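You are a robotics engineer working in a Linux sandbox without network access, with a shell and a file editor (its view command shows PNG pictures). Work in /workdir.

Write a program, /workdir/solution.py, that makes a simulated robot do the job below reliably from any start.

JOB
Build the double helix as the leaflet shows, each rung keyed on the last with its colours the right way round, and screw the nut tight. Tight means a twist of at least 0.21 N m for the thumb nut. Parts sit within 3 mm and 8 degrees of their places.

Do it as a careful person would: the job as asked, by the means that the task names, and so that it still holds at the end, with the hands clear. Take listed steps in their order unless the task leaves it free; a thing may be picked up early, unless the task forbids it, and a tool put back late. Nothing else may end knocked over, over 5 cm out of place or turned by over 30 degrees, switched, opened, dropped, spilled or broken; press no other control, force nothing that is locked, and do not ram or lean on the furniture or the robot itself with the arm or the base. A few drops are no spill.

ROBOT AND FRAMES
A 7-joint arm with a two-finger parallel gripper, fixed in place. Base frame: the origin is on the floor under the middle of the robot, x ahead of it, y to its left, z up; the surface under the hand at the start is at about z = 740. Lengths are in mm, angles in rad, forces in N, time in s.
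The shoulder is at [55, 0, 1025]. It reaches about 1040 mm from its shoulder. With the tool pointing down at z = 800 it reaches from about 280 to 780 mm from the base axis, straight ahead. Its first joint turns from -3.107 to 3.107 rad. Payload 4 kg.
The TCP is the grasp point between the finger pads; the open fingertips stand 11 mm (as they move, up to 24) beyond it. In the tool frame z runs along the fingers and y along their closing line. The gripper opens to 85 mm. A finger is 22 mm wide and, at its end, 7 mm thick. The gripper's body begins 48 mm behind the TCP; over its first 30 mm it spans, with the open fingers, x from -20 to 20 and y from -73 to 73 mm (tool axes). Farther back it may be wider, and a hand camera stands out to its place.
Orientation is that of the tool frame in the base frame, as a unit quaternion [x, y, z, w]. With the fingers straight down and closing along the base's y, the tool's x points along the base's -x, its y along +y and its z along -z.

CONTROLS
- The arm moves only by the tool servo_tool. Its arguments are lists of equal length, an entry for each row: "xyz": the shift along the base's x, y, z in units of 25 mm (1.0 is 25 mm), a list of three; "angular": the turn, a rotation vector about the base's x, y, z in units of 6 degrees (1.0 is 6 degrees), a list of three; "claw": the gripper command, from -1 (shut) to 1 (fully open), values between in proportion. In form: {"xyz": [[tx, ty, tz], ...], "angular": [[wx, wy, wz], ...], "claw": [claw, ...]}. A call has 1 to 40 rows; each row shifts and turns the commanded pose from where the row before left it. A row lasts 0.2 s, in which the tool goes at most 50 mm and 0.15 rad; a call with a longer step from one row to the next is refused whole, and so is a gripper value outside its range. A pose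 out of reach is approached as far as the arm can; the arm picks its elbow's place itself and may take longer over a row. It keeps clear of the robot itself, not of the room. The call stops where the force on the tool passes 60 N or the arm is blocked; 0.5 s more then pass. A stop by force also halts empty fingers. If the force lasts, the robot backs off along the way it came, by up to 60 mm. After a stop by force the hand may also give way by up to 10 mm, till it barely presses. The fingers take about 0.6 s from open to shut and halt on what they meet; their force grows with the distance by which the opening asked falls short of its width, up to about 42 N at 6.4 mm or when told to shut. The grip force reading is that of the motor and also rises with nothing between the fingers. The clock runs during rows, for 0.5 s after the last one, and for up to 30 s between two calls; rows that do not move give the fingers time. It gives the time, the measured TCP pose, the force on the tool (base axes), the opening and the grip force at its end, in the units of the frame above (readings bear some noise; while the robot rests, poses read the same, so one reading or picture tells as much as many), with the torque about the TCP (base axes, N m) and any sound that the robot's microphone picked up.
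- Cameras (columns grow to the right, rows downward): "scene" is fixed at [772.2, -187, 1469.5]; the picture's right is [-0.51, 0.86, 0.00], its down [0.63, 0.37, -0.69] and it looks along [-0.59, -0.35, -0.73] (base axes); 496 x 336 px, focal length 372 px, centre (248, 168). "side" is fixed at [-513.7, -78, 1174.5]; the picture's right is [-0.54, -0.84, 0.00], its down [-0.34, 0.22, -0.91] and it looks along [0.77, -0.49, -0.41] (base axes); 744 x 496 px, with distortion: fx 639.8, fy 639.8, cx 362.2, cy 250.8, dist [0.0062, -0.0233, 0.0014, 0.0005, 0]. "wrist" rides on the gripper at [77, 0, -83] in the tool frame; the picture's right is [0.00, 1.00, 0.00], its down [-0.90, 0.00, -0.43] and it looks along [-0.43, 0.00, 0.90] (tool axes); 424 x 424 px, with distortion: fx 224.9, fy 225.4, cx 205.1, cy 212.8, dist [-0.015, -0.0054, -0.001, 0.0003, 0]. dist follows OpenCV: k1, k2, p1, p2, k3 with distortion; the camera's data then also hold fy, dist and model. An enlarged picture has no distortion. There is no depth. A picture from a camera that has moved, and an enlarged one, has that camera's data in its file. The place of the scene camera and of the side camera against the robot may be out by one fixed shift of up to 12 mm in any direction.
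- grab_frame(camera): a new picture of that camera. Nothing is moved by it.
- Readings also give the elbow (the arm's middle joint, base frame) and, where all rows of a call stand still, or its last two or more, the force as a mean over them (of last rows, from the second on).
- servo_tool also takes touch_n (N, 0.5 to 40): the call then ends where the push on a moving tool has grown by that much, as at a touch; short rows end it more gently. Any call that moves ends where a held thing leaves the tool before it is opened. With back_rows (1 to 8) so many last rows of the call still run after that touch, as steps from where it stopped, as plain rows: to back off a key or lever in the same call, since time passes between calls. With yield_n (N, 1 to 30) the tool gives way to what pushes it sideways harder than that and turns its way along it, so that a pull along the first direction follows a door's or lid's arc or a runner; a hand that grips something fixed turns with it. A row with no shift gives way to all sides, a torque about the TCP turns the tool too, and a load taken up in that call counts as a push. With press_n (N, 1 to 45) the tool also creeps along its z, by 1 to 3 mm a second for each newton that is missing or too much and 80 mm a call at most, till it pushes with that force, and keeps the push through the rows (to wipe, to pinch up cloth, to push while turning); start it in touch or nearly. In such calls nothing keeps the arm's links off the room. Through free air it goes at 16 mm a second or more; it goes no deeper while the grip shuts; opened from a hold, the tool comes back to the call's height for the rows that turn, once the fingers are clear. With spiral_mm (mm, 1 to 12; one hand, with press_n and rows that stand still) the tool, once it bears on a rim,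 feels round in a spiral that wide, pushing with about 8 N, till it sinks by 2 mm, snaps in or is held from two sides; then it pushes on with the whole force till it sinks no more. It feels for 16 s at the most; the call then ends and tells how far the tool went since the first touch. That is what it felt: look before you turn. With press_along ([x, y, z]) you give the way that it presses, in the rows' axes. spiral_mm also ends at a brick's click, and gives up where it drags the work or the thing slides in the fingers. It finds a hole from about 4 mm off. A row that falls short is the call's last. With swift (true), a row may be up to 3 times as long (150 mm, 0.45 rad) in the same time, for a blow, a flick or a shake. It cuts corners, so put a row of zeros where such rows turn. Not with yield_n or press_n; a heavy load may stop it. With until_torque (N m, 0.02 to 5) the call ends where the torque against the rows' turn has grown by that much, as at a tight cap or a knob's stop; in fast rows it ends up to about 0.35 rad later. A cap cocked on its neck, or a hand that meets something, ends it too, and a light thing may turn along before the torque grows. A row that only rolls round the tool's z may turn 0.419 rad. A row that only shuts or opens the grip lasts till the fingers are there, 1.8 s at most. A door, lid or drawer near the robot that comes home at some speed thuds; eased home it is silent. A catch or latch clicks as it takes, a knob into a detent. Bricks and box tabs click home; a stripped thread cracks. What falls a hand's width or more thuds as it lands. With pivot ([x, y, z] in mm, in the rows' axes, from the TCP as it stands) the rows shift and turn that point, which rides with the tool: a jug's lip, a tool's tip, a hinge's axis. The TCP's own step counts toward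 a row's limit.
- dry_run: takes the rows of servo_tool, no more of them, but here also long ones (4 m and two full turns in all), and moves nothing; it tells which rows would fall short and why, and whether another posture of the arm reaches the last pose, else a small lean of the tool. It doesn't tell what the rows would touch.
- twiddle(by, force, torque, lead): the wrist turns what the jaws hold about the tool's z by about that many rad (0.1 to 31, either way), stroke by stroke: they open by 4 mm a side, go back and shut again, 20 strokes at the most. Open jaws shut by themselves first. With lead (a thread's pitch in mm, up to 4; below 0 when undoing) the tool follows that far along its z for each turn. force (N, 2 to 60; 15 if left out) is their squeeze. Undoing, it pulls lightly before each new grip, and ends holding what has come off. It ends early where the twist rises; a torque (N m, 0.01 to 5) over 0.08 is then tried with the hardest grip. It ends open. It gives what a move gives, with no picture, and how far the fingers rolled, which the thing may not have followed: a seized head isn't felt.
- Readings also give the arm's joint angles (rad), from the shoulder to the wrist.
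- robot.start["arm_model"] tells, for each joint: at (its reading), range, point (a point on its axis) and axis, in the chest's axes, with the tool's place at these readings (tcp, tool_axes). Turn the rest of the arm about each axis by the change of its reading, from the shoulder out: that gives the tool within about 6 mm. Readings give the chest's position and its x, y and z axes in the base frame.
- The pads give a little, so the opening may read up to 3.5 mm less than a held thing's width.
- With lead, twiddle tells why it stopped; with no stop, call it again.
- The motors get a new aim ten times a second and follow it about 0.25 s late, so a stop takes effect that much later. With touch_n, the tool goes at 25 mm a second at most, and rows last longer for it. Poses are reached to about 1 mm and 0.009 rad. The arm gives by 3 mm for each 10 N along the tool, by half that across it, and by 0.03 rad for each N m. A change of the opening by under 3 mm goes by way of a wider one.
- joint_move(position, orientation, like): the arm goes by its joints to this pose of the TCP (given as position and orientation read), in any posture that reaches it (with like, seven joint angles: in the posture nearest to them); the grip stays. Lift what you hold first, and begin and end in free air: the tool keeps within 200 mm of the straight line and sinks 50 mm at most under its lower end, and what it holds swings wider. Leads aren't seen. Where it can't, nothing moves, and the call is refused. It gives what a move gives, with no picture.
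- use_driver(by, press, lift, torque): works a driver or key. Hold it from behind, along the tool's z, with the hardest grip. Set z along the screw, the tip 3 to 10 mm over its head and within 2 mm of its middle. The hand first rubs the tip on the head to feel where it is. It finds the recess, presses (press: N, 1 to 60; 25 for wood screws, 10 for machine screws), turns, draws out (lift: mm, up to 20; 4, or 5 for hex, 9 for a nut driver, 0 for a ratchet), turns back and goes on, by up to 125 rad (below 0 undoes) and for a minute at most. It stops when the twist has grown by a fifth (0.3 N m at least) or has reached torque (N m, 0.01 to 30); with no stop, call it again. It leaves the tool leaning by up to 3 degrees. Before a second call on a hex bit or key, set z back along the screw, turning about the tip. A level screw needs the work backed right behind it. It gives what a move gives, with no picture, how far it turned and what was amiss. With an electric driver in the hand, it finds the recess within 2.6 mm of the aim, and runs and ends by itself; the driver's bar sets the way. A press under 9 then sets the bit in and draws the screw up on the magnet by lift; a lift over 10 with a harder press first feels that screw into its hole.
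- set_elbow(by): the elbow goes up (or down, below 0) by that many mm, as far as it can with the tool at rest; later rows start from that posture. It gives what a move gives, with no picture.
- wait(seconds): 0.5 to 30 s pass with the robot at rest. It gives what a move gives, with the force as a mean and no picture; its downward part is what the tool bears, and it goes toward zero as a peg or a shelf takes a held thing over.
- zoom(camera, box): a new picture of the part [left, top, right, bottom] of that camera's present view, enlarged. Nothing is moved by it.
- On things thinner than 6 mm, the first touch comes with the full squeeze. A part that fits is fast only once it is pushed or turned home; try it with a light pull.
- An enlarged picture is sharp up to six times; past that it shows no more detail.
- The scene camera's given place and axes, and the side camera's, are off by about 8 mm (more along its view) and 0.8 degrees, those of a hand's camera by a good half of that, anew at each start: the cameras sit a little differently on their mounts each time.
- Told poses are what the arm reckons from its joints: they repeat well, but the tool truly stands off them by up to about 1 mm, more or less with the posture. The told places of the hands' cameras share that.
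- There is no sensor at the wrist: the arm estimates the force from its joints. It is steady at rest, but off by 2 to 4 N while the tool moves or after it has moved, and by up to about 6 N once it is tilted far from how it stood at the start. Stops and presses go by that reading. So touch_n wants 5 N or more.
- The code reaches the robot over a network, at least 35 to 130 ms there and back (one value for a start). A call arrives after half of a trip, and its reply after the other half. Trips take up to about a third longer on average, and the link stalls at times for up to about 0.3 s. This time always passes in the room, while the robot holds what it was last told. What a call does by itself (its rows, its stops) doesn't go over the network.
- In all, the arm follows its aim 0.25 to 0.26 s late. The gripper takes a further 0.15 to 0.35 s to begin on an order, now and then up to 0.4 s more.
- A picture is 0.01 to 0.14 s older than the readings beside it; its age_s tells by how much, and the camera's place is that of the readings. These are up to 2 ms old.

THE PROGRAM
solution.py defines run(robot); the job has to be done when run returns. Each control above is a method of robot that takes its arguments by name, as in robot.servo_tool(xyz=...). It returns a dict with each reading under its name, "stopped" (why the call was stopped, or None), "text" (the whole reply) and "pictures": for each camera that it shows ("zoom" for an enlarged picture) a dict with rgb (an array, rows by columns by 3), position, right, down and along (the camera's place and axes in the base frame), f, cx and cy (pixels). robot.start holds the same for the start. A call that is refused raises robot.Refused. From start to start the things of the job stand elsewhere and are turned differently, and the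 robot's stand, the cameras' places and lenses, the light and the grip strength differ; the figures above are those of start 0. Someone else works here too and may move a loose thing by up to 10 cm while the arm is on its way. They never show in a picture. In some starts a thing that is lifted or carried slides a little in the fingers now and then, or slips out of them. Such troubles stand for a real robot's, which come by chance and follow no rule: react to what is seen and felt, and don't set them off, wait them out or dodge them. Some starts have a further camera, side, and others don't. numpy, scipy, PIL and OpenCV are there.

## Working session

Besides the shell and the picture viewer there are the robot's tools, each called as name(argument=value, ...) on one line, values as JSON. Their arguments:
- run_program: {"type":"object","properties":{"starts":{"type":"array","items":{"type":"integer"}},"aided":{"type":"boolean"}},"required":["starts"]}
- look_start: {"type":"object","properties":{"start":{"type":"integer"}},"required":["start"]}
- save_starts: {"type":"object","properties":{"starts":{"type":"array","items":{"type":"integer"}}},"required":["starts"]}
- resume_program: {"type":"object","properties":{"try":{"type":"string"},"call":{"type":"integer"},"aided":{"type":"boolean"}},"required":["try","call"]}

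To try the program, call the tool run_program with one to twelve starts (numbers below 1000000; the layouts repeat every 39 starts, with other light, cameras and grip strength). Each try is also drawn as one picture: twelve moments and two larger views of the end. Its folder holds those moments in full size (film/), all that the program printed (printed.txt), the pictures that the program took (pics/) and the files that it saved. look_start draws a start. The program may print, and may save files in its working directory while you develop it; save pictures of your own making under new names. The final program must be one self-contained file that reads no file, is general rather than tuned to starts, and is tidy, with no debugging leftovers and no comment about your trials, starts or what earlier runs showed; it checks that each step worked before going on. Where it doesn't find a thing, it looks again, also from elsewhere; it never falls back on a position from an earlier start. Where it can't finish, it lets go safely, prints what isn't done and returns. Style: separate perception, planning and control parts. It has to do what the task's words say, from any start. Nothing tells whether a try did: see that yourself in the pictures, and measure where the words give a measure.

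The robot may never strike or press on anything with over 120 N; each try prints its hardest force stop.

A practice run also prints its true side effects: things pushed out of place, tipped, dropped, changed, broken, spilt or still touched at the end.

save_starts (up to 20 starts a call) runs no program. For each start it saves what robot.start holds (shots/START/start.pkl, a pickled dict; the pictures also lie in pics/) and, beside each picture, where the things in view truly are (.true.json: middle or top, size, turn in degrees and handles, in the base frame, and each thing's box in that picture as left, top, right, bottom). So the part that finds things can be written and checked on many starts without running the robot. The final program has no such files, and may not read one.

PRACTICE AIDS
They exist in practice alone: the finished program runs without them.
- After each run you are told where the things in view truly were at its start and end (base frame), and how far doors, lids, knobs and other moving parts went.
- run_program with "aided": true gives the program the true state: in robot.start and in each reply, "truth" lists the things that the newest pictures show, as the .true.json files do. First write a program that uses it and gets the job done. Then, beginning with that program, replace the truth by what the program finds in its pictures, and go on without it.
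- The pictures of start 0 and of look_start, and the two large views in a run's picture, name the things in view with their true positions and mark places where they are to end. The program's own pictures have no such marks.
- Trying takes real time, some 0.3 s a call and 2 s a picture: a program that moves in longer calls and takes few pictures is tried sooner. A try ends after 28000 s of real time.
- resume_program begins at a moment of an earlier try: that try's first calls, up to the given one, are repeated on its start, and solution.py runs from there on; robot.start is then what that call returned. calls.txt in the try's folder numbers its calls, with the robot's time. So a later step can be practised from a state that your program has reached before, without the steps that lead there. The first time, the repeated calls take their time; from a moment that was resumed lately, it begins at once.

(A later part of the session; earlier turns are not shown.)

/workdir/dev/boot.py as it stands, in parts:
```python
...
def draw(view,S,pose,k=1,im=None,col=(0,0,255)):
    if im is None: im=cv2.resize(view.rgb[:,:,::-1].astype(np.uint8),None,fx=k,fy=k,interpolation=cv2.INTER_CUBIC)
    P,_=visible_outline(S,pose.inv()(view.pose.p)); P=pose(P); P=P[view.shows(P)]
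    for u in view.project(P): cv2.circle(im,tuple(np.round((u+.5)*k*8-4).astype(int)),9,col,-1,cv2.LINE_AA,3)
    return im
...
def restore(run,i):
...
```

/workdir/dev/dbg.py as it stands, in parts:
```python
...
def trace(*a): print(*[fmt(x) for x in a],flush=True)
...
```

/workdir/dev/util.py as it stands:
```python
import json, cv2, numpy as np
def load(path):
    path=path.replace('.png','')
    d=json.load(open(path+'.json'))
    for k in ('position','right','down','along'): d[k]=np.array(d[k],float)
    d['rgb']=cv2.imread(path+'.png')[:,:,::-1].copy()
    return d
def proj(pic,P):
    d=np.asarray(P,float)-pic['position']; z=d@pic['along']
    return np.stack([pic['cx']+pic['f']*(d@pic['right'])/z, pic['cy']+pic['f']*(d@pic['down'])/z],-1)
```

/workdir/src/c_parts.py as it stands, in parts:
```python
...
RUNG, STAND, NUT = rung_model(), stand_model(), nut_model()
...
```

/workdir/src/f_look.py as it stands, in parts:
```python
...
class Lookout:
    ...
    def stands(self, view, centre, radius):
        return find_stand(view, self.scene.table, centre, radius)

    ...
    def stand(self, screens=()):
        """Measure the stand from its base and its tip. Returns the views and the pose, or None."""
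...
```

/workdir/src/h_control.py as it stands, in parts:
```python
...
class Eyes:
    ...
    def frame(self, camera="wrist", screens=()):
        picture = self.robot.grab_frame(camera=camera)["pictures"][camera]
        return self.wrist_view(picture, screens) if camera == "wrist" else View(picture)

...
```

run_program(starts=[1,2])

```text
start 1: the program ran to its end; ended at 738 s after 398 calls; force stops 0; side effects: none; picture: runs/019_start1/film.png
truly, at the start (base frame, mm): helix stand middle [77.0, -396.0, 847.0], turned 87.0 degrees; red and yellow rung middle [213.0, -369.0, 753.0], turned -94.0 degrees; green and blue rung middle [-213.0, -458.0, 753.0], turned 91.0 degrees; red and yellow rung middle [-12.0, -562.0, 753.0], turned -99.0 degrees; green and blue rung middle [423.0, -351.0, 752.0], turned -135.0 degrees; green and blue rung middle [-54.0, -400.0, 753.0], turned -86.0 degrees; red and yellow rung middle [162.0, -567.0, 753.0], turned 89.0 degrees; green and blue rung middle [-131.0, -355.0, 753.0], turned 101.0 degrees; red and yellow rung middle [-102.0, -558.0, 753.0], turned -100.0 degrees; red and yellow rung middle [286.0, -539.0, 753.0], turned -77.0 degrees; green and blue rung middle [312.0, -389.0, 753.0], turned -105.0 degrees; thumb nut middle [361.0, -494.0, 749.0], turned -55.0 degrees
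truly, at the end (base frame, mm): helix stand middle [77.0, -396.0, 847.0], turned 87.0 degrees; red and yellow rung middle [76.0, -396.0, 812.0], turned -21.0 degrees; green and blue rung middle [76.0, -396.0, 795.0], turned 123.0 degrees; red and yellow rung middle [77.0, -396.0, 778.0], turned 87.0 degrees; green and blue rung middle [77.0, -397.0, 846.0], turned 50.0 degrees; green and blue rung middle [76.0, -396.0, 880.0], turned -58.0 degrees; red and yellow rung middle [77.0, -396.0, 914.0], turned 14.0 degrees; green and blue rung middle [76.0, -396.0, 931.0], turned -130.0 degrees; red and yellow rung middle [77.0, -396.0, 897.0], turned 158.0 degrees; red and yellow rung middle [77.0, -396.0, 863.0], turned -94.0 degrees; green and blue rung middle [77.0, -396.0, 829.0], turned 15.0 degrees; thumb nut middle [77.0, -396.0, 949.0], turned -117.0 degrees
-497.4 818.4|-0.0 -0.2 -70.4> e[-0.7 -0.6 -0.6] F[2.6, 0.8, -0.9] o48.0 j[-1.   0.8  0.1  1.3 -0.1  1.  -0.1]   [586.77 0.98 0.83 -0.19]
#107 neighbours #108 measure measure nut 0.96 <7.3 2.8 2.2|0.1 0.0 0.5>
shut t522 <361.3 -493.6 766.5|0.0 -0.3 -69.9> e[-0.2 -0.2  0.3] F[0.9, 0.7, -1.4] o30.7 j[-1.   0.9  0.1  1.3 -0.1  0.9 -0.1]  
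#109 held held 1.00 <0.2 -0.0 25.9|0.5 -0.0 -75.2>
travel True t532 <76.8 -395.5 1025.5|0.1 -0.6 -87.7> e[ 0.1 -0.1  0.7] F[1.3, 0.9, -1.1] o30.7 j[-1.3  0.2  0.3  1.7 -0.1  1.2  0.1]   [500.55 1.24 0.95 -0.00]
#110 held held 0.93 <0.2 -0.2 25.8|0.4 -0.1 -75.3>
#111 stand stand 0.94 0.86 <76.7 -395.5 741.1|-0.0 -0.2 87.2>
#112 held held 1.00 <-0.3 0.2 25.9|0.6 -0.1 -75.4>
over tip t536 <76.9 -396.2 984.0|0.1 -0.4 -87.7> e[0. 0. 0.] F[1.3, 0.9, -0.8] o30.7 j[-1.3  0.3  0.3  1.8 -0.1  1.1  0.1]   <0.0 0.1 0.0|0.2 -0.0 0.1>
#113 held held 0.99 <-0.4 -0.0 25.7|0.7 -0.2 -76.0>
threaded t538 <76.6 -396.3 973.8|0.1 -0.4 -87.7> e[-0.3 -0.1  1.3] F[1.4, 0.8, 3.0] o30.7 j[-1.3  0.3  0.3  1.8 -0.1  1.1  0.1]   207.00
#114 nut_on_rod nut on rod 0.99 <0.6 -0.2 204.9|-0.0 -0.0 -93.7>
nut 204.94 t561 <77.0 -395.6 972.9|0.4 0.6 91.8> e[0. 0. 0.] F[0.0, 0.7, -1.5] o45.4 j[-0.6  0.6  1.4  1.8 -0.6  1.3 -2.5]  ['fingers rolled: 6.283', 'strokes: 3']
#115 nut_on_rod nut on rod 0.96 <0.6 0.3 202.5|-0.0 -0.0 -90.9>
nut 202.53 t620 <76.9 -396.0 970.1|0.9 -0.3 124.2> e[0. 0. 0.] F[1.5, 0.8, -1.1] o44.8 j[-0.7  0.5  1.2  1.8 -0.5  1.2 -2.1]  ['fingers rolled: 12.008', 'strokes: 5']
#116 nut_on_rod nut on rod 0.96 <0.7 0.1 200.6|-0.1 -0.2 -87.9>
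nut 200.56 t680 <76.7 -395.6 966.3|0.8 0.6 156.9> e[0. 0. 0.] F[2.2, 0.7, -1.1] o44.5 j[-0.8  0.4  1.1  1.8 -0.4  1.1 -1.6]  ['fingers rolled: 12.008', 'strokes: 5']
!! t724 <76.7 -396.5 964.6|-0.5 -0.1 92.9> e[0. 0. 0.] F[2.2, 1.5, -1.8] o44.5 j[-0.6  0.6  1.4  1.8 -0.6  1.3 -2.4] the twist at the wrist rose to the torque asked for ['fingers rolled: 7.732', 'strokes: 5']
#117 nut_on_rod nut on rod 0.93 <0.6 -0.3 198.5|-0.2 -0.1 -78.3>
nut 198.54 t724 <76.7 -396.5 964.6|-0.5 -0.1 92.9> e[0. 0. 0.] F[2.2, 1.5, -1.8] o44.5 j[-0.6  0.6  1.4  1.8 -0.6  1.3 -2.4] the twist at the wrist rose to the torque asked for ['fingers rolled: 7.732', 'strokes: 5']
!! t737 <76.6 -395.7 965.9|-0.0 0.2 86.3> e[0. 0. 0.] F[2.1, 1.7, -2.4] o44.8 j[-0.6  0.6  1.5  1.8 -0.7  1.3 -2.5] the twist at the wrist rose to the torque asked for ['fingers rolled: 0.017', 'strokes: 2']
Done: all rungs sit in their places and the nut is tight.

start 2: the program ran to its end; ended at 1321 s after 718 calls; force stops 0; side effects: none; picture: runs/019_start2/film.png
truly, at the start (base frame, mm): helix stand middle [184.0, -646.0, 847.0], turned 4.0 degrees; red and yellow rung middle [209.0, -478.0, 753.0], turned -109.0 degrees; green and blue rung middle [-133.0, -615.0, 753.0], turned 58.0 degrees; red and yellow rung middle [37.0, -647.0, 753.0], turned -104.0 degrees; green and blue rung middle [477.0, -543.0, 752.0], turned -102.0 degrees; green and blue rung middle [59.0, -500.0, 753.0], turned -103.0 degrees; red and yellow rung middle [307.0, -634.0, 753.0], turned 81.0 degrees; green and blue rung middle [-67.0, -471.0, 753.0], turned 101.0 degrees; red and yellow rung middle [-40.0, -650.0, 753.0], turned -93.0 degrees; red and yellow rung middle [387.0, -654.0, 753.0], turned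 -84.0 degrees; green and blue rung middle [319.0, -474.0, 753.0], turned -76.0 degrees; thumb nut middle [469.0, -712.0, 749.0], turned 24.0 degrees
truly, at the end (base frame, mm): helix stand middle [185.0, -646.0, 847.0], turned -1.0 degrees; red and yellow rung middle [184.0, -646.0, 863.0], turned 179.0 degrees; green and blue rung middle [185.0, -646.0, 931.0], turned 143.0 degrees; red and yellow rung middle [184.0, -646.0, 778.0], turned -1.0 degrees; green and blue rung middle [185.0, -646.0, 880.0], turned -145.0 degrees; green and blue rung middle [185.0, -646.0, 795.0], turned 35.0 degrees; red and yellow rung middle [185.0, -646.0, 897.0], turned 71.0 degrees; green and blue rung middle [185.0, -646.0, 829.0], turned -73.0 degrees; red and yellow rung middle [185.0, -646.0, 812.0], turned -109.0 degrees; red and yellow rung middle [185.0, -646.0, 914.0], turned -73.0 degrees; green and blue rung middle [185.0, -646.0, 846.0], turned -38.0 degrees; thumb nut middle [185.0, -646.0, 949.0], turned -10.0 degrees; helix leaflet middle [106.0, -861.0, 873.0], turned -175.0 degrees
 -0.20]
#170 neighbours #171 measure measure nut 0.96 <0.1 -0.9 0.1|-0.0 0.0 0.0>
shut t1091 <325.1 -527.6 765.8|-0.3 -0.2 -75.0> e[ 0.1 -0.5  0.2] F[0.4, 0.6, 0.6] o32.0 j[-1.1  0.9  0.   1.3 -0.   0.9 -0.2]  
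#172 held held 1.00 <-0.6 0.1 25.9|0.4 -0.3 -105.0>
travel True t1100 <183.8 -642.2 1025.4|0.4 -0.3 -79.0> e[ 0.3 -0.7  1.1] F[0.3, 1.2, 0.5] o32.0 j[-1.4  1.   0.   0.4 -0.   1.8  0. ]   [721.14 1.78 0.98 0.00]
#173 held held 0.97 <-0.7 0.3 26.2|0.4 -0.4 -104.8>
#174 stand stand 0.96 0.90 <184.5 -646.0 739.6|0.0 -0.0 4.2>
#175 held held 0.98 <-0.5 0.1 26.2|0.3 -0.4 -105.0>
over tip t1104 <184.6 -646.2 983.1|0.4 -0.3 -79.0> e[0.1 0.1 0.1] F[1.3, 0.3, 1.8] o32.0 j[-1.4  1.   0.   0.5 -0.   1.6  0. ]   <0.3 0.1 0.3|-0.0 0.1 0.1>
#176 held held 0.99 <-0.5 0.3 26.2|0.3 -0.3 -104.8>
threaded t1106 <184.5 -646.5 973.0|0.4 -0.3 -79.0> e[ 0.1 -0.  -0. ] F[0.2, 0.4, 1.5] o32.0 j[-1.4  1.   0.   0.6 -0.   1.6  0. ] stopped in row 4: the force on the tool changed by as much as was asked; the commanded pose now lies on the row's line,   207.21
#177 nut_on_rod nut on rod 1.00 <-0.1 0.0 206.0|-0.0 -0.0 -8.7>
nut 206.00 t1139 <183.4 -646.4 971.4|1.2 0.2 -79.1> e[0. 0. 0.] F[0.5, 0.5, 0.7] o47.6 j[-1.4  1.   0.1  0.6 -0.1  1.6  0. ]  ['fingers rolled: 6.283', 'strokes: 4']
#178 nut_on_rod nut on rod 0.98 <0.1 0.3 203.5|0.0 -0.1 -5.8>
nut 203.45 t1190 <184.5 -646.1 970.0|0.2 0.2 133.5> e[0. 0. 0.] F[0.4, 1.0, 0.3] o46.8 j[-1.2  1.   0.5  0.6 -0.4  1.6 -2.4]  ['fingers rolled: 12.008', 'strokes: 5']
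#179 nut_on_rod nut on rod 0.96 <-0.4 0.2 201.3|-0.0 -0.0 -4.1>
nut 201.30 t1250 <184.4 -646.0 967.0|0.7 0.2 165.8> e[0. 0. 0.] F[0.8, 0.4, 1.4] o47.6 j[-1.2  1.   0.5  0.6 -0.4  1.6 -1.9]  ['fingers rolled: 12.008', 'strokes: 5']
!! t1306 <184.4 -646.6 964.9|0.5 0.7 -58.3> e[0. 0. 0.] F[0.8, 0.5, 1.1] o47.2 j[-1.4  1.   0.1  0.5 -0.1  1.6  0.4] the twist at the wrist rose to the torque asked for ['fingers rolled: 7.837', 'strokes: 5']
#180 nut_on_rod nut on rod 0.96 <0.2 -0.3 200.2|0.1 0.1 9.7>
nut 200.15 t1306 <184.4 -646.6 964.9|0.5 0.7 -58.3> e[0. 0. 0.] F[0.8, 0.5, 1.1] o47.2 j[-1.4  1.   0.1  0.5 -0.1  1.6  0.4] the twist at the wrist rose to the torque asked for ['fingers rolled: 7.837', 'strokes: 5']
!! t1320 <184.9 -646.5 965.9|0.2 -0.0 -78.3> e[0. 0. 0.] F[1.7, 1.3, 0.9] o45.6 j[-1.3  1.   0.2  0.6 -0.1  1.6  0.1] the twist at the wrist rose to the torque asked for ['fingers rolled: 0.209', 'strokes: 2']
Done: all rungs sit in their places and the nut is tight.
```

```bash
cd /workdir; ls runs/019_start2; grep -n "Setback\|!!\|^level\|^put\|stock" runs/019_start2/printed.txt | cut -c1-260; echo; grep -n "Setback\|!!\|^level\|^put" runs/019_start1/printed.txt | cut -c1-260
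```

```text
calls.txt
film
film.png
pics
printed.txt
snaps.pkl
solution.py
6:stock 3 <184.4 -647.1 740.0|0.0 0.0 4.7> [[red <207.8 -477.9 739.9|0.0 0.0 -107.5>] [green <-64.8 -471.0 740.0|0.0 0.0 101.0>] [red <308.5 -630.2 739.9|0.0 0.0 82.1>] [green <473.5 -541.1 740.0|0.0 0.0 -101.9>] [green <56.5 -498.2 740.0|0.0 0.0 -101.1>] [gre
18:Setback: the views of the stand do not agree.
24:stock 3 <188.1 -645.8 735.4|0.0 0.0 4.2> [[red <208.1 -477.4 739.9|0.0 0.0 -107.6>] [green <-68.4 -469.8 739.9|0.0 0.0 102.0>] [green <56.1 -497.9 740.0|0.0 0.0 -102.4>] [red <38.7 -644.9 739.9|0.0 0.0 -102.4>] [red <308.6 -630.2 739.9|0.0 0.0 82.1>] [green
36:Setback: the views of the stand do not agree.
42:stock 3 <188.1 -646.0 735.6|0.0 0.0 4.1> [[red <207.9 -477.7 739.9|0.0 0.0 -107.5>] [green <56.0 -497.9 740.0|0.0 0.0 -103.5>] [red <308.2 -630.2 739.9|0.0 0.0 82.1>] [green <-68.4 -470.1 739.9|0.0 0.0 101.7>] [red <387.2 -650.3 739.9|0.0 0.0 -83.5>] [red <
54:Setback: the views of the stand do not agree.
60:stock 3 <188.1 -646.0 735.7|0.0 0.0 4.1> [[red <208.0 -477.5 739.9|0.0 0.0 -107.5>] [green <56.3 -498.1 740.0|0.0 0.0 -102.6>] [green <473.6 -540.9 740.0|0.0 0.0 -102.0>] [green <-68.3 -470.1 739.9|0.0 0.0 102.1>] [red <308.2 -630.2 739.9|0.0 0.0 82.0>] [re
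72:Setback: the views of the stand do not agree.
78:stock 3 <188.1 -646.0 735.5|0.0 0.0 4.2> [[red <207.7 -477.8 739.9|0.0 0.0 -107.8>] [red <308.3 -630.2 739.9|0.0 0.0 82.1>] [green <-64.6 -471.2 740.0|0.0 0.0 100.9>] [green <58.7 -499.8 739.9|0.0 0.0 -101.3>] [red <38.2 -645.0 739.9|0.0 0.0 -102.5>] [green
90:Setback: the views of the stand do not agree.
96:stock 3 <188.2 -645.7 735.6|0.0 0.0 4.2> [[red <208.0 -477.8 739.9|0.0 0.0 -107.4>] [green <-68.1 -469.9 739.9|0.0 0.0 102.0>] [green <56.3 -498.1 740.0|0.0 0.0 -101.6>] [green <319.7 -473.2 739.9|0.0 0.0 -73.8>] [green <473.7 -541.2 740.0|0.0 0.0 -101.5>] 
109:stock 3 <184.5 -645.9 739.6|0.0 0.0 4.2> [[green <-66.9 -470.7 739.6|0.0 0.0 101.7>] [green <58.5 -499.6 739.6|0.0 0.0 -101.5>] [red <209.3 -478.1 739.6|0.0 0.0 -107.8>] [green <319.5 -473.9 739.6|0.0 0.0 -74.2>] [red <-40.2 -650.1 739.6|0.0 0.0 -92.2>] [r
110:level 0 yellow <37.4 -647.0 739.6|0.0 0.0 -102.7>
127:level 1 green <58.5 -499.6 739.6|0.0 0.0 -101.5>
131:Setback: the fingers did not close on the green and blue rung.
138:stock 3 <184.4 -645.8 739.5|0.0 0.0 4.2> [[red <209.2 -477.7 739.6|0.0 0.0 -107.8>] [red <307.5 -633.3 739.6|0.0 0.0 81.8>] [green <121.5 -472.6 739.6|0.0 0.0 -104.9>] [green <-66.9 -470.9 739.6|0.0 0.0 101.6>] [green <319.7 -473.8 739.6|0.0 0.0 -74.4>] [r
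139:level 1 green <121.5 -472.6 739.6|0.0 0.0 -104.9>
157:level 2 yellow <-39.5 -650.2 739.6|0.0 0.0 -92.3>
174:level 3 blue <476.5 -542.0 739.6|0.0 0.0 -102.0>
181:put t614 <90.9 -511.2 766.3|-0.1 -0.6 -120.5> e[ 0.8 -0.2  1.9] F[0.7, 0.3, 3.0] o14.0 j[-1.3  0.8  0.3  1.6 -0.3  0.7 -0.4]   <-0.1 1.0 0.3|0.0 -0.3 -0.5>
182:level 3 blue <-66.9 -470.9 739.6|0.0 0.0 101.6>
199:level 4 blue <104.5 -485.9 739.6|0.0 0.0 -120.0>
202:Setback: there is no way for the hand to take the blue and green rung.
208:stock 3 <184.3 -646.1 739.5|0.0 0.0 4.3> [[green <105.7 -486.3 739.5|0.0 0.0 61.4>] [red <208.9 -477.6 739.5|0.0 0.0 -107.8>] [green <319.5 -473.8 739.6|0.0 0.0 -74.3>] [red <387.3 -653.9 739.5|0.0 0.0 -83.4>] [red <307.2 -633.2 739.6|0.0 0.0 81.8>] [green
209:level 4 blue <319.5 -473.8 739.6|0.0 0.0 -74.3>
229:level 5 red <208.8 -477.8 739.6|0.0 0.0 -108.8>
236:put t792 <272.6 -486.3 765.6|-0.2 0.7 0.3> e[ 0.1 -0.6  1.3] F[0.2, 0.7, 4.5] o14.0 j[-1.4  0.9 -0.5  1.5  0.5  0.8  0.8]   <-0.1 -0.7 -0.0|0.1 0.4 0.2>
237:level 5 red <244.5 -486.0 739.6|0.0 0.0 0.0>
240:Setback: there is no way for the hand to take the yellow and red rung.
246:stock 3 <184.5 -646.0 739.2|0.0 0.0 3.5> [[red <245.0 -486.8 739.6|0.0 0.0 -179.0>] [green <105.9 -486.6 739.5|0.0 0.0 61.4>] [red <387.5 -653.7 739.6|0.0 0.0 -83.6>] [red <307.5 -633.1 739.6|0.0 0.0 81.8>] [green <-132.8 -614.5 739.6|0.0 0.0 58.9>] [nut <
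247:level 5 red <245.0 -486.8 739.6|0.0 0.0 -179.0>
264:level 6 blue <105.9 -486.6 739.5|0.0 0.0 61.4>
281:level 7 red <305.5 -632.7 739.6|0.0 0.0 86.9>
298:level 8 yellow <387.0 -654.4 739.4|0.0 0.0 -84.3>
315:level 9 green <-132.8 -614.5 739.6|0.0 0.0 58.9>
338:put t1077 <319.1 -525.5 768.3|-0.5 -22.9 -14.7> e[ 0.6 -0.9  1.7] F[1.5, -0.3, 2.6] o30.8 j[-1.6  0.9 -0.5  1.6  0.2  0.5  0.9]   <0.1 -1.1 0.3|-0.1 -0.0 -0.4>
356:!! t1306 <184.4 -646.6 964.9|0.5 0.7 -58.3> e[0. 0. 0.] F[0.8, 0.5, 1.1] o47.2 j[-1.4  1.   0.1  0.5 -0.1  1.6  0.4] the twist at the wrist rose to the torque asked for ['fingers rolled: 7.837', 'strokes: 5']
359:!! t1320 <184.9 -646.5 965.9|0.2 -0.0 -78.3> e[0. 0. 0.] F[1.7, 1.3, 0.9] o45.6 j[-1.3  1.   0.2  0.6 -0.1  1.6  0.1] the twist at the wrist rose to the torque asked for ['fingers rolled: 0.209', 'strokes: 2']

20:level 0 yellow <-12.6 -561.7 740.1|0.0 0.0 -98.0>
37:level 1 blue <-213.1 -457.0 740.1|0.0 0.0 91.6>
54:level 2 red <212.4 -368.0 740.1|0.0 0.0 -93.4>
71:level 3 green <312.2 -388.0 740.3|0.0 0.0 -105.3>
88:level 4 green <422.5 -349.7 740.1|0.0 0.0 -134.0>
105:level 5 red <285.6 -538.2 740.1|0.0 0.0 -75.9>
122:level 6 green <-54.0 -398.5 740.1|0.0 0.0 -85.4>
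139:level 7 yellow <-101.7 -557.8 740.2|0.0 0.0 -100.2>
156:level 8 yellow <161.9 -566.3 740.2|0.0 0.0 89.0>
173:level 9 blue <-130.6 -353.5 740.1|0.0 0.0 101.8>
207:!! t724 <76.7 -396.5 964.6|-0.5 -0.1 92.9> e[0. 0. 0.] F[2.2, 1.5, -1.8] o44.5 j[-0.6  0.6  1.4  1.8 -0.6  1.3 -2.4] the twist at the wrist rose to the torque asked for ['fingers rolled: 7.732', 'strokes: 5']
210:!! t737 <76.6 -395.7 965.9|-0.0 0.2 86.3> e[0. 0. 0.] F[2.1, 1.7, -2.4] o44.8 j[-0.6  0.6  1.5  1.8 -0.7  1.3 -2.5] the twist at the wrist rose to the torque asked for ['fingers rolled: 0.017', 'strokes: 2']
```

View /workdir/runs/019_start2/film.png

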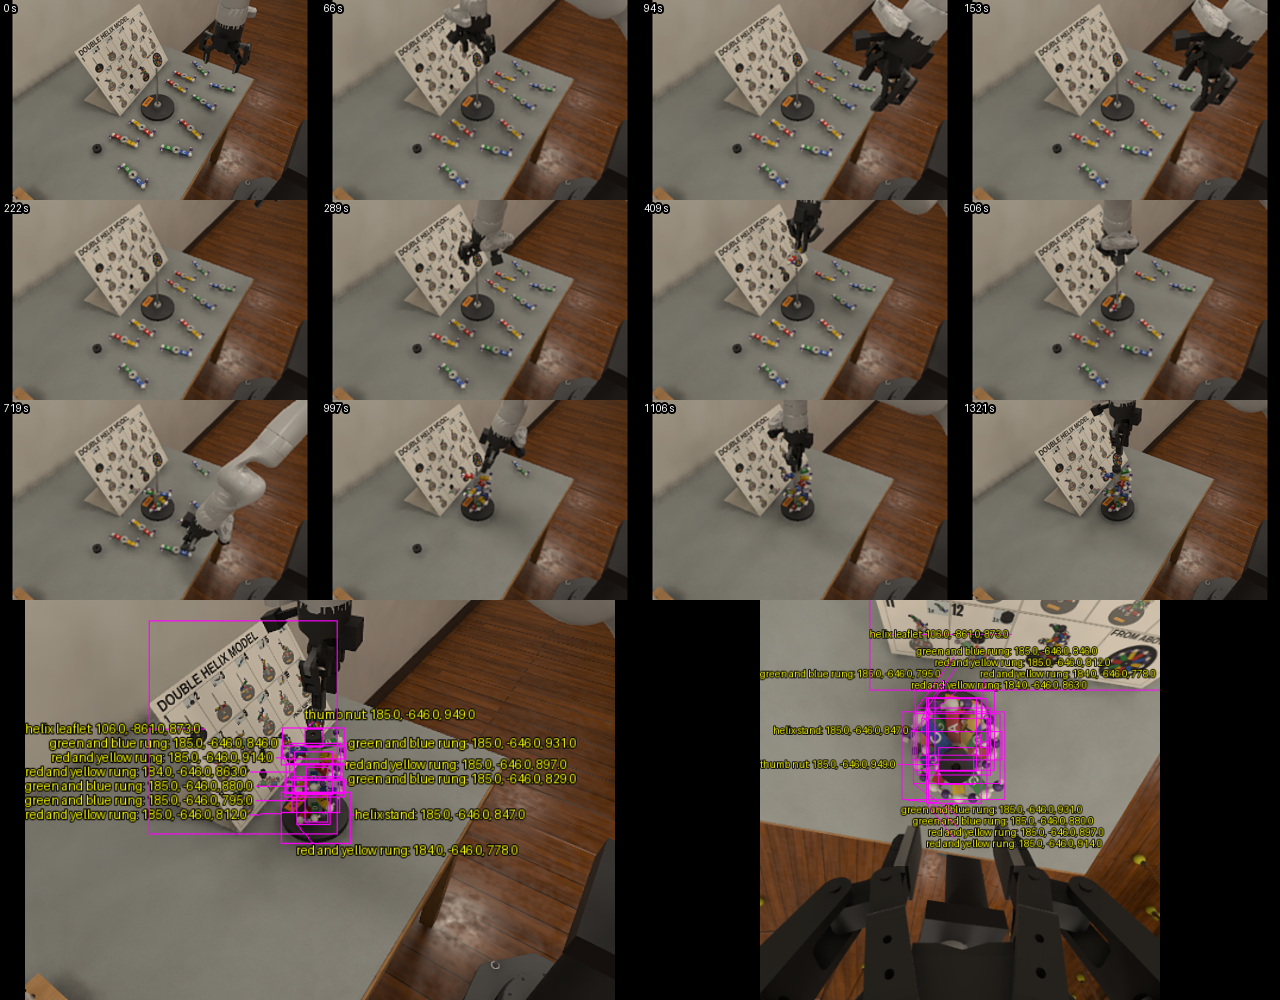

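```bash
cd /workdir; sed -n '7,18p;97,108p;127,132p' runs/019_start2/printed.txt | cut -c1-260; sed -n '7,18p' runs/019_start1/printed.txt | cut -c1-260
```

```text
travel True t62 <204.1 -615.5 1030.1|0.0 19.9 58.3> e[0.3 0.1 0.1] F[0.9, -0.2, 2.0] o85.2 j[-1.3  0.6 -0.1  1.1  0.4  1.2  2.1]   [635.06 1.23 0.90 2.16]
#2 stand stand 0.86 0.93 <183.5 -648.9 735.1|0.1 0.3 4.1>
travel True t67 <209.0 -631.2 1030.5|-0.0 0.3 -10.4> e[0.  0.2 0.5] F[0.4, 0.3, 0.8] o85.2 j[-1.3  1.   0.   0.4  0.   1.8  1.2]   [721.14 1.80 0.97 1.16]
#3 stand stand 0.87 0.86 <182.8 -646.5 734.6|0.3 -0.0 4.1>
travel True t73 <188.8 -671.3 1030.6|0.1 -14.0 -79.0> e[-0.4  0.4  0.6] F[1.3, -1.3, 0.8] o85.2 j[-1.3  0.8  0.2  0.8 -0.1  1.3  0.1]   [679.78 1.33 0.97 -0.00]
#4 stand stand 0.91 0.88 <183.5 -645.6 734.3|0.1 -0.3 4.2>
travel True t79 <153.9 -629.7 1030.4|0.1 5.8 -147.7> e[ 0.2 -0.1  0.4] F[1.4, 0.1, 0.4] o85.2 j[-1.4  1.   0.3  0.4 -0.3  1.8 -1.1]   [721.14 1.84 0.96 -1.14]
#5 stand stand 0.76 0.93 <185.8 -643.9 735.0|-0.3 -0.1 20.1>
travel True t85 <154.8 -625.0 1030.6|0.1 20.2 143.4> e[0.1 0.  0.6] F[0.2, 0.6, 0.4] o85.2 j[-1.3  0.7  0.4  1.1 -0.6  1.3 -2. ]   [635.06 1.23 0.90 -2.16]
#6 stand stand 0.83 0.64 <187.8 -646.8 735.4|-0.2 0.1 4.2>
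mount <-3.2 2.3 -4.3|0.2 0.3 0.1> <184.3 -645.7 740.7|0.0 0.0 6.1> [0.42 0.40 0.42 1.84 0.47]
Setback: the views of the stand do not agree.
travel True t347 <209.2 -614.0 1025.9|-0.2 20.2 58.5> e[1.8 0.1 0.3] F[0.0, -0.6, 1.4] o85.2 j[-0.9  0.7  0.6  1.1 -0.1  1.2  2.4]   [632.45 1.22 0.90 2.15]
#37 stand stand 0.87 0.87 <183.6 -649.2 735.4|0.1 0.2 4.0>
travel True t353 <215.1 -632.6 1026.3|-0.2 0.2 -10.1> e[ 1.8 -0.   0.7] F[0.2, -0.9, 0.9] o85.2 j[-1.2  1.   0.6  0.4 -0.5  1.8  1.3]   [721.14 1.79 0.98 1.16]
#38 stand stand 0.88 0.83 <182.7 -646.7 734.4|0.3 -0.1 4.1>
travel True t358 <194.3 -669.6 1026.1|0.2 -14.1 -78.8> e[1.2 0.6 0.5] F[0.2, 0.5, 2.0] o85.2 j[-1.1  0.8  0.8  0.8 -0.6  1.4  0.3]   [677.24 1.32 0.97 0.00]
#39 stand stand 0.91 0.87 <183.4 -645.6 734.4|0.1 -0.3 4.3>
travel True t364 <159.3 -630.5 1026.1|-0.2 5.9 -147.5> e[1.6 0.6 0.5] F[0.9, -0.3, 0.3] o85.2 j[-1.3  1.   0.9  0.4 -0.8  1.9 -1. ]   [721.14 1.83 0.96 -1.14]
#40 stand stand 0.87 0.91 <185.8 -643.9 735.0|-0.2 -0.2 4.2>
travel True t369 <160.1 -623.8 1026.3|-0.4 20.2 143.4> e[1.7 0.  0.7] F[1.0, -1.1, 0.8] o85.2 j[-1.1  0.8  1.   1.1 -1.   1.5 -1.8]   [632.45 1.22 0.90 -2.15]
#41 stand stand 0.84 0.66 <187.8 -646.8 735.6|-0.2 0.1 4.1>
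mount <-3.0 1.2 -4.7|0.1 0.3 0.2> <184.5 -645.9 739.6|0.0 0.0 4.2> [0.30 0.26 0.18 0.20 0.28]
leaflet 0.76 <100.4 -756.1 739.6|0.0 0.0 -175.2>
level 1 green <58.5 -499.6 739.6|0.0 0.0 -101.5>
travel True t436 <50.8 -532.3 824.5|0.1 20.3 -101.2> e[-1.1 -0.3  1.2] F[0.3, 1.2, 1.0] o29.6 j[-1.4  1.   0.5  1.  -0.4  1.5  0.1]   [642.72 1.46 0.99 -0.14]
#52 neighbours #53 measure measure green 0.97 <0.4 0.1 0.2|0.0 0.0 0.0>
shut t441 <50.6 -532.2 769.1|-0.2 19.8 -103.4> e[-0.5 -0.4  0.6] F[1.4, -0.1, 2.3] o0.0 j[-1.4  1.1  0.5  1.1 -0.4  1.4  0.1]  
Setback: the fingers did not close on the green and blue rung.
travel False t452 <12.7 -398.6 1127.9|-1.5 7.8 -106.8> e[ 0.   0.  -0.1] F[1.5, 0.1, 1.4] o24.0 j[-1.8  0.3 -0.1  1.2  0.   1.7 -0.2]   [525.87 1.16 0.92 -0.00]
travel True t60 <94.5 -368.0 1030.4|0.3 20.0 49.0> e[ 0.9 -0.1  0.4] F[0.7, 3.8, -0.9] o85.1 j[-1.2  0.  -0.   1.9  0.4  1.   1.9]   [425.78 1.02 0.80 1.91]
#2 stand stand 0.78 0.71 <80.9 -402.1 739.1|-0.2 -0.1 87.1>
travel True t66 <97.5 -406.7 1029.8|0.2 -0.2 -19.9> e[ 0.1 -0.7 -0.2] F[1.8, 1.1, -1.8] o85.1 j[-1.4  0.3  0.1  1.6 -0.   1.3  1.2]   [515.11 1.27 0.96 1.13]
#3 stand stand 0.84 0.85 <72.7 -401.9 738.1|-0.1 0.2 87.0>
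travel True t71 <69.7 -421.3 1029.9|0.1 -14.2 -88.8> e[-0.1 -0.5 -0.1] F[1.3, 1.0, -1.5] o85.1 j[-1.3  0.1  0.3  1.8 -0.1  1.   0.1]   [460.10 0.95 0.82 0.00]
#4 stand stand 0.83 0.81 <69.3 -394.5 737.3|0.1 0.1 87.2>
travel True t77 <40.0 -408.4 1029.9|0.2 5.8 -157.3> e[ 0.3 -0.3 -0.1] F[1.7, 0.0, -0.5] o85.1 j[-1.3  0.3  0.5  1.6 -0.2  1.4 -0.9]   [526.18 1.33 0.97 -1.04]
#5 stand stand 0.84 0.93 <75.6 -387.8 738.4|0.2 -0.2 86.9>
travel True t83 <43.6 -370.2 1029.9|0.1 19.8 133.8> e[ 0.  -1.1 -0.1] F[0.1, 0.7, -2.4] o85.1 j[-1.2  0.   0.7  2.  -0.4  1.  -1.9]   [425.78 1.02 0.80 -1.91]
#6 stand stand 0.78 0.85 <83.4 -392.0 738.8|-0.0 -0.3 87.1>
mount <-6.3 -1.4 -2.6|-0.1 -0.1 -0.1> <76.7 -395.6 740.1|0.0 0.0 87.1> [0.39 0.26 0.26 0.33 0.44]
leaflet 0.74 <77.2 -684.8 740.1|0.0 0.0 167.6>
```

```bash
cd /workdir/dev; cat > t3.py <<'E'
from boot import *
look,name,args=restore('019_start2',5)
rob=look.eyes.robot
fr=look.eyes.frame(); trace(look.stands(fr,look.scene.stand.p,220))
look,name,args=restore('019_start2',5)
views,pose=look.stand()
ims=[draw(fr,STAND,pose,1.5)]+[draw(v,STAND,pose,1) for v in views]
cv2.imwrite('a.png',np.hstack([cv2.resize(i,(600,600)) for i in ims]))
E
python3 t3.py; sed -n '132,134p' ../runs/019_start2/printed.txt | cut -c1-260; grep -c "travel False" ../runs/019*/printed.txt; grep "travel False" ../runs/019*/printed.txt
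```

```text
[[<185.3 -644.0 736.2|-0.0 -0.0 21.2> 0.82]]
stand 0.76 0.93 <185.8 -643.9 735.0|-0.3 -0.1 20.1>
travel False t452 <12.7 -398.6 1127.9|-1.5 7.8 -106.8> e[ 0.   0.  -0.1] F[1.5, 0.1, 1.4] o24.0 j[-1.8  0.3 -0.1  1.2  0.   1.7 -0.2]   [525.87 1.16 0.92 -0.00]
travel True t457 <-120.1 -408.1 1135.4|-0.2 -19.9 -113.7> e[-0.4  0.1  0.2] F[1.5, -0.6, 0.6] o24.0 j[-1.9  0.1  0.1  1.6 -0.   1.2  0. ]   [525.87 1.16 0.92 -0.00]
#54 nut travel True t464 <119.8 -441.6 1135.5|-0.2 -20.1 -82.1> e[-0.4  0.4  0.3] F[-0.7, -0.8, 1.3] o85.2 j[-1.6  0.1 -0.2  1.6  0.   1.2 -0. ]   [525.87 1.16 0.92 -0.00]
../runs/019_start1/printed.txt:0
../runs/019_start2/printed.txt:3
../runs/019_start2/printed.txt:travel False t452 <12.7 -398.6 1127.9|-1.5 7.8 -106.8> e[ 0.   0.  -0.1] F[1.5, 0.1, 1.4] o24.0 j[-1.8  0.3 -0.1  1.2  0.   1.7 -0.2]   [525.87 1.16 0.92 -0.00]
../runs/019_start2/printed.txt:travel False t483 <113.2 -443.7 998.4|-0.1 19.2 -104.0> e[0.1 0.  0.4] F[1.0, 0.6, 1.2] o30.0 j[-1.7  0.6 -0.3  1.2  0.   1.6 -0.4]   [614.02 1.37 0.97 -0.26]
../runs/019_start2/printed.txt:travel False t703 <272.0 -387.3 1057.6|0.3 18.9 -74.1> e[0.1 0.  0.3] F[1.5, -0.4, 1.2] o30.4 j[-1.2  0.6 -0.1  1.1 -0.   1.8 -0.2]   [682.17 1.60 1.00 -0.17]
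```

View /workdir/dev/a.png

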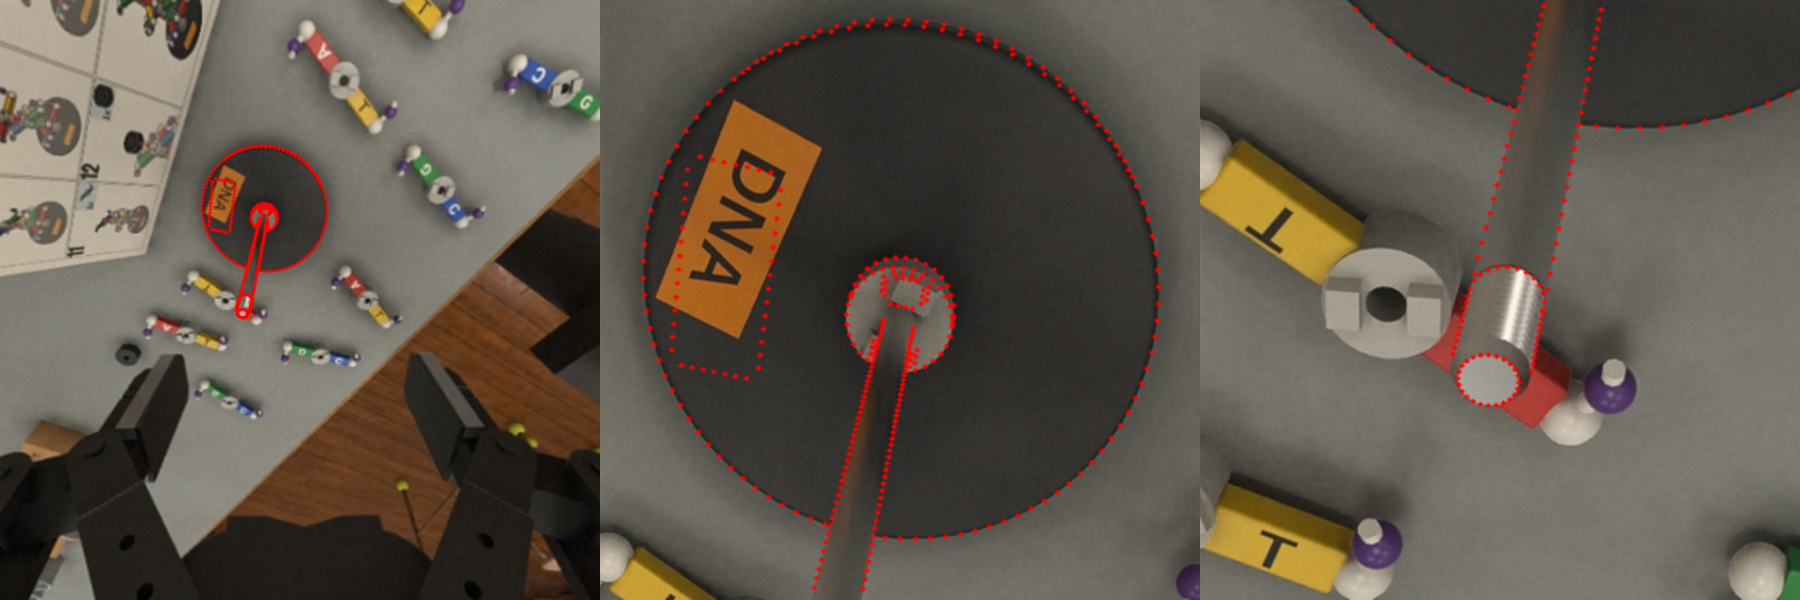

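```bash
cd /workdir; awk '$0 ~ /4[45][0-9]\.[0-9]/' runs/019_start2/calls.txt | cut -c1-330 | head -20; head -3 runs/019_start2/calls.txt | cut -c1-300
```

```text
266 441.2 s servo_tool
267 442.5 s servo_tool
268 443.5 s servo_tool
269 449.0 s servo_tool
270 451.4 s servo_tool
271 452.5 s wait
272 455.5 s servo_tool
273 456.7 s wait
274 458.6 s servo_tool
275 458.7 s grab_frame
1 0.1 s grab_frame
2 8.3 s servo_tool
3 9.5 s wait
```

```bash
cd /workdir; for r in runs/019*; do ls -l --time-style=full-iso $r/pics | awk '{print $7}' | sort | sed -n '2p;$p'; ls $r/pics/*.png | wc -l; ls -l --time-style=full-iso $r | awk '{print $7,$9}'; done; du -sh runs; df -h . | tail -1
```

```text
00:00:00.000000000
00:00:00.000000000
145
 
00:00:00.000000000 calls.txt
14:15:05.459841890 film
00:00:00.000000000 film.png
14:14:06.244054379 pics
14:14:30.381184690 printed.txt
14:14:04.779839672 snaps.pkl
13:53:54.170396024 solution.py
00:00:00.000000000
00:00:00.000000000
278
 
00:00:00.000000000 calls.txt
14:24:20.163862164 film
00:00:00.000000000 film.png
14:23:03.176204265 pics
14:23:25.296521727 printed.txt
14:23:01.799859299 snaps.pkl
13:53:52.691795371 solution.py
279M	runs
/dev/vda        252G  1.7G   80G   3% /
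```

```bash
cd /workdir; git status 2>/dev/null | head -1; grep -n "def by_label\|def find_stand" src/*.py; grep -n "new.kind" src/f_look.py
```

```text
src/e_detect.py:97:def find_stand(view, table, centre, radius):
103:            if new is not None and new.kind == old.kind:
```

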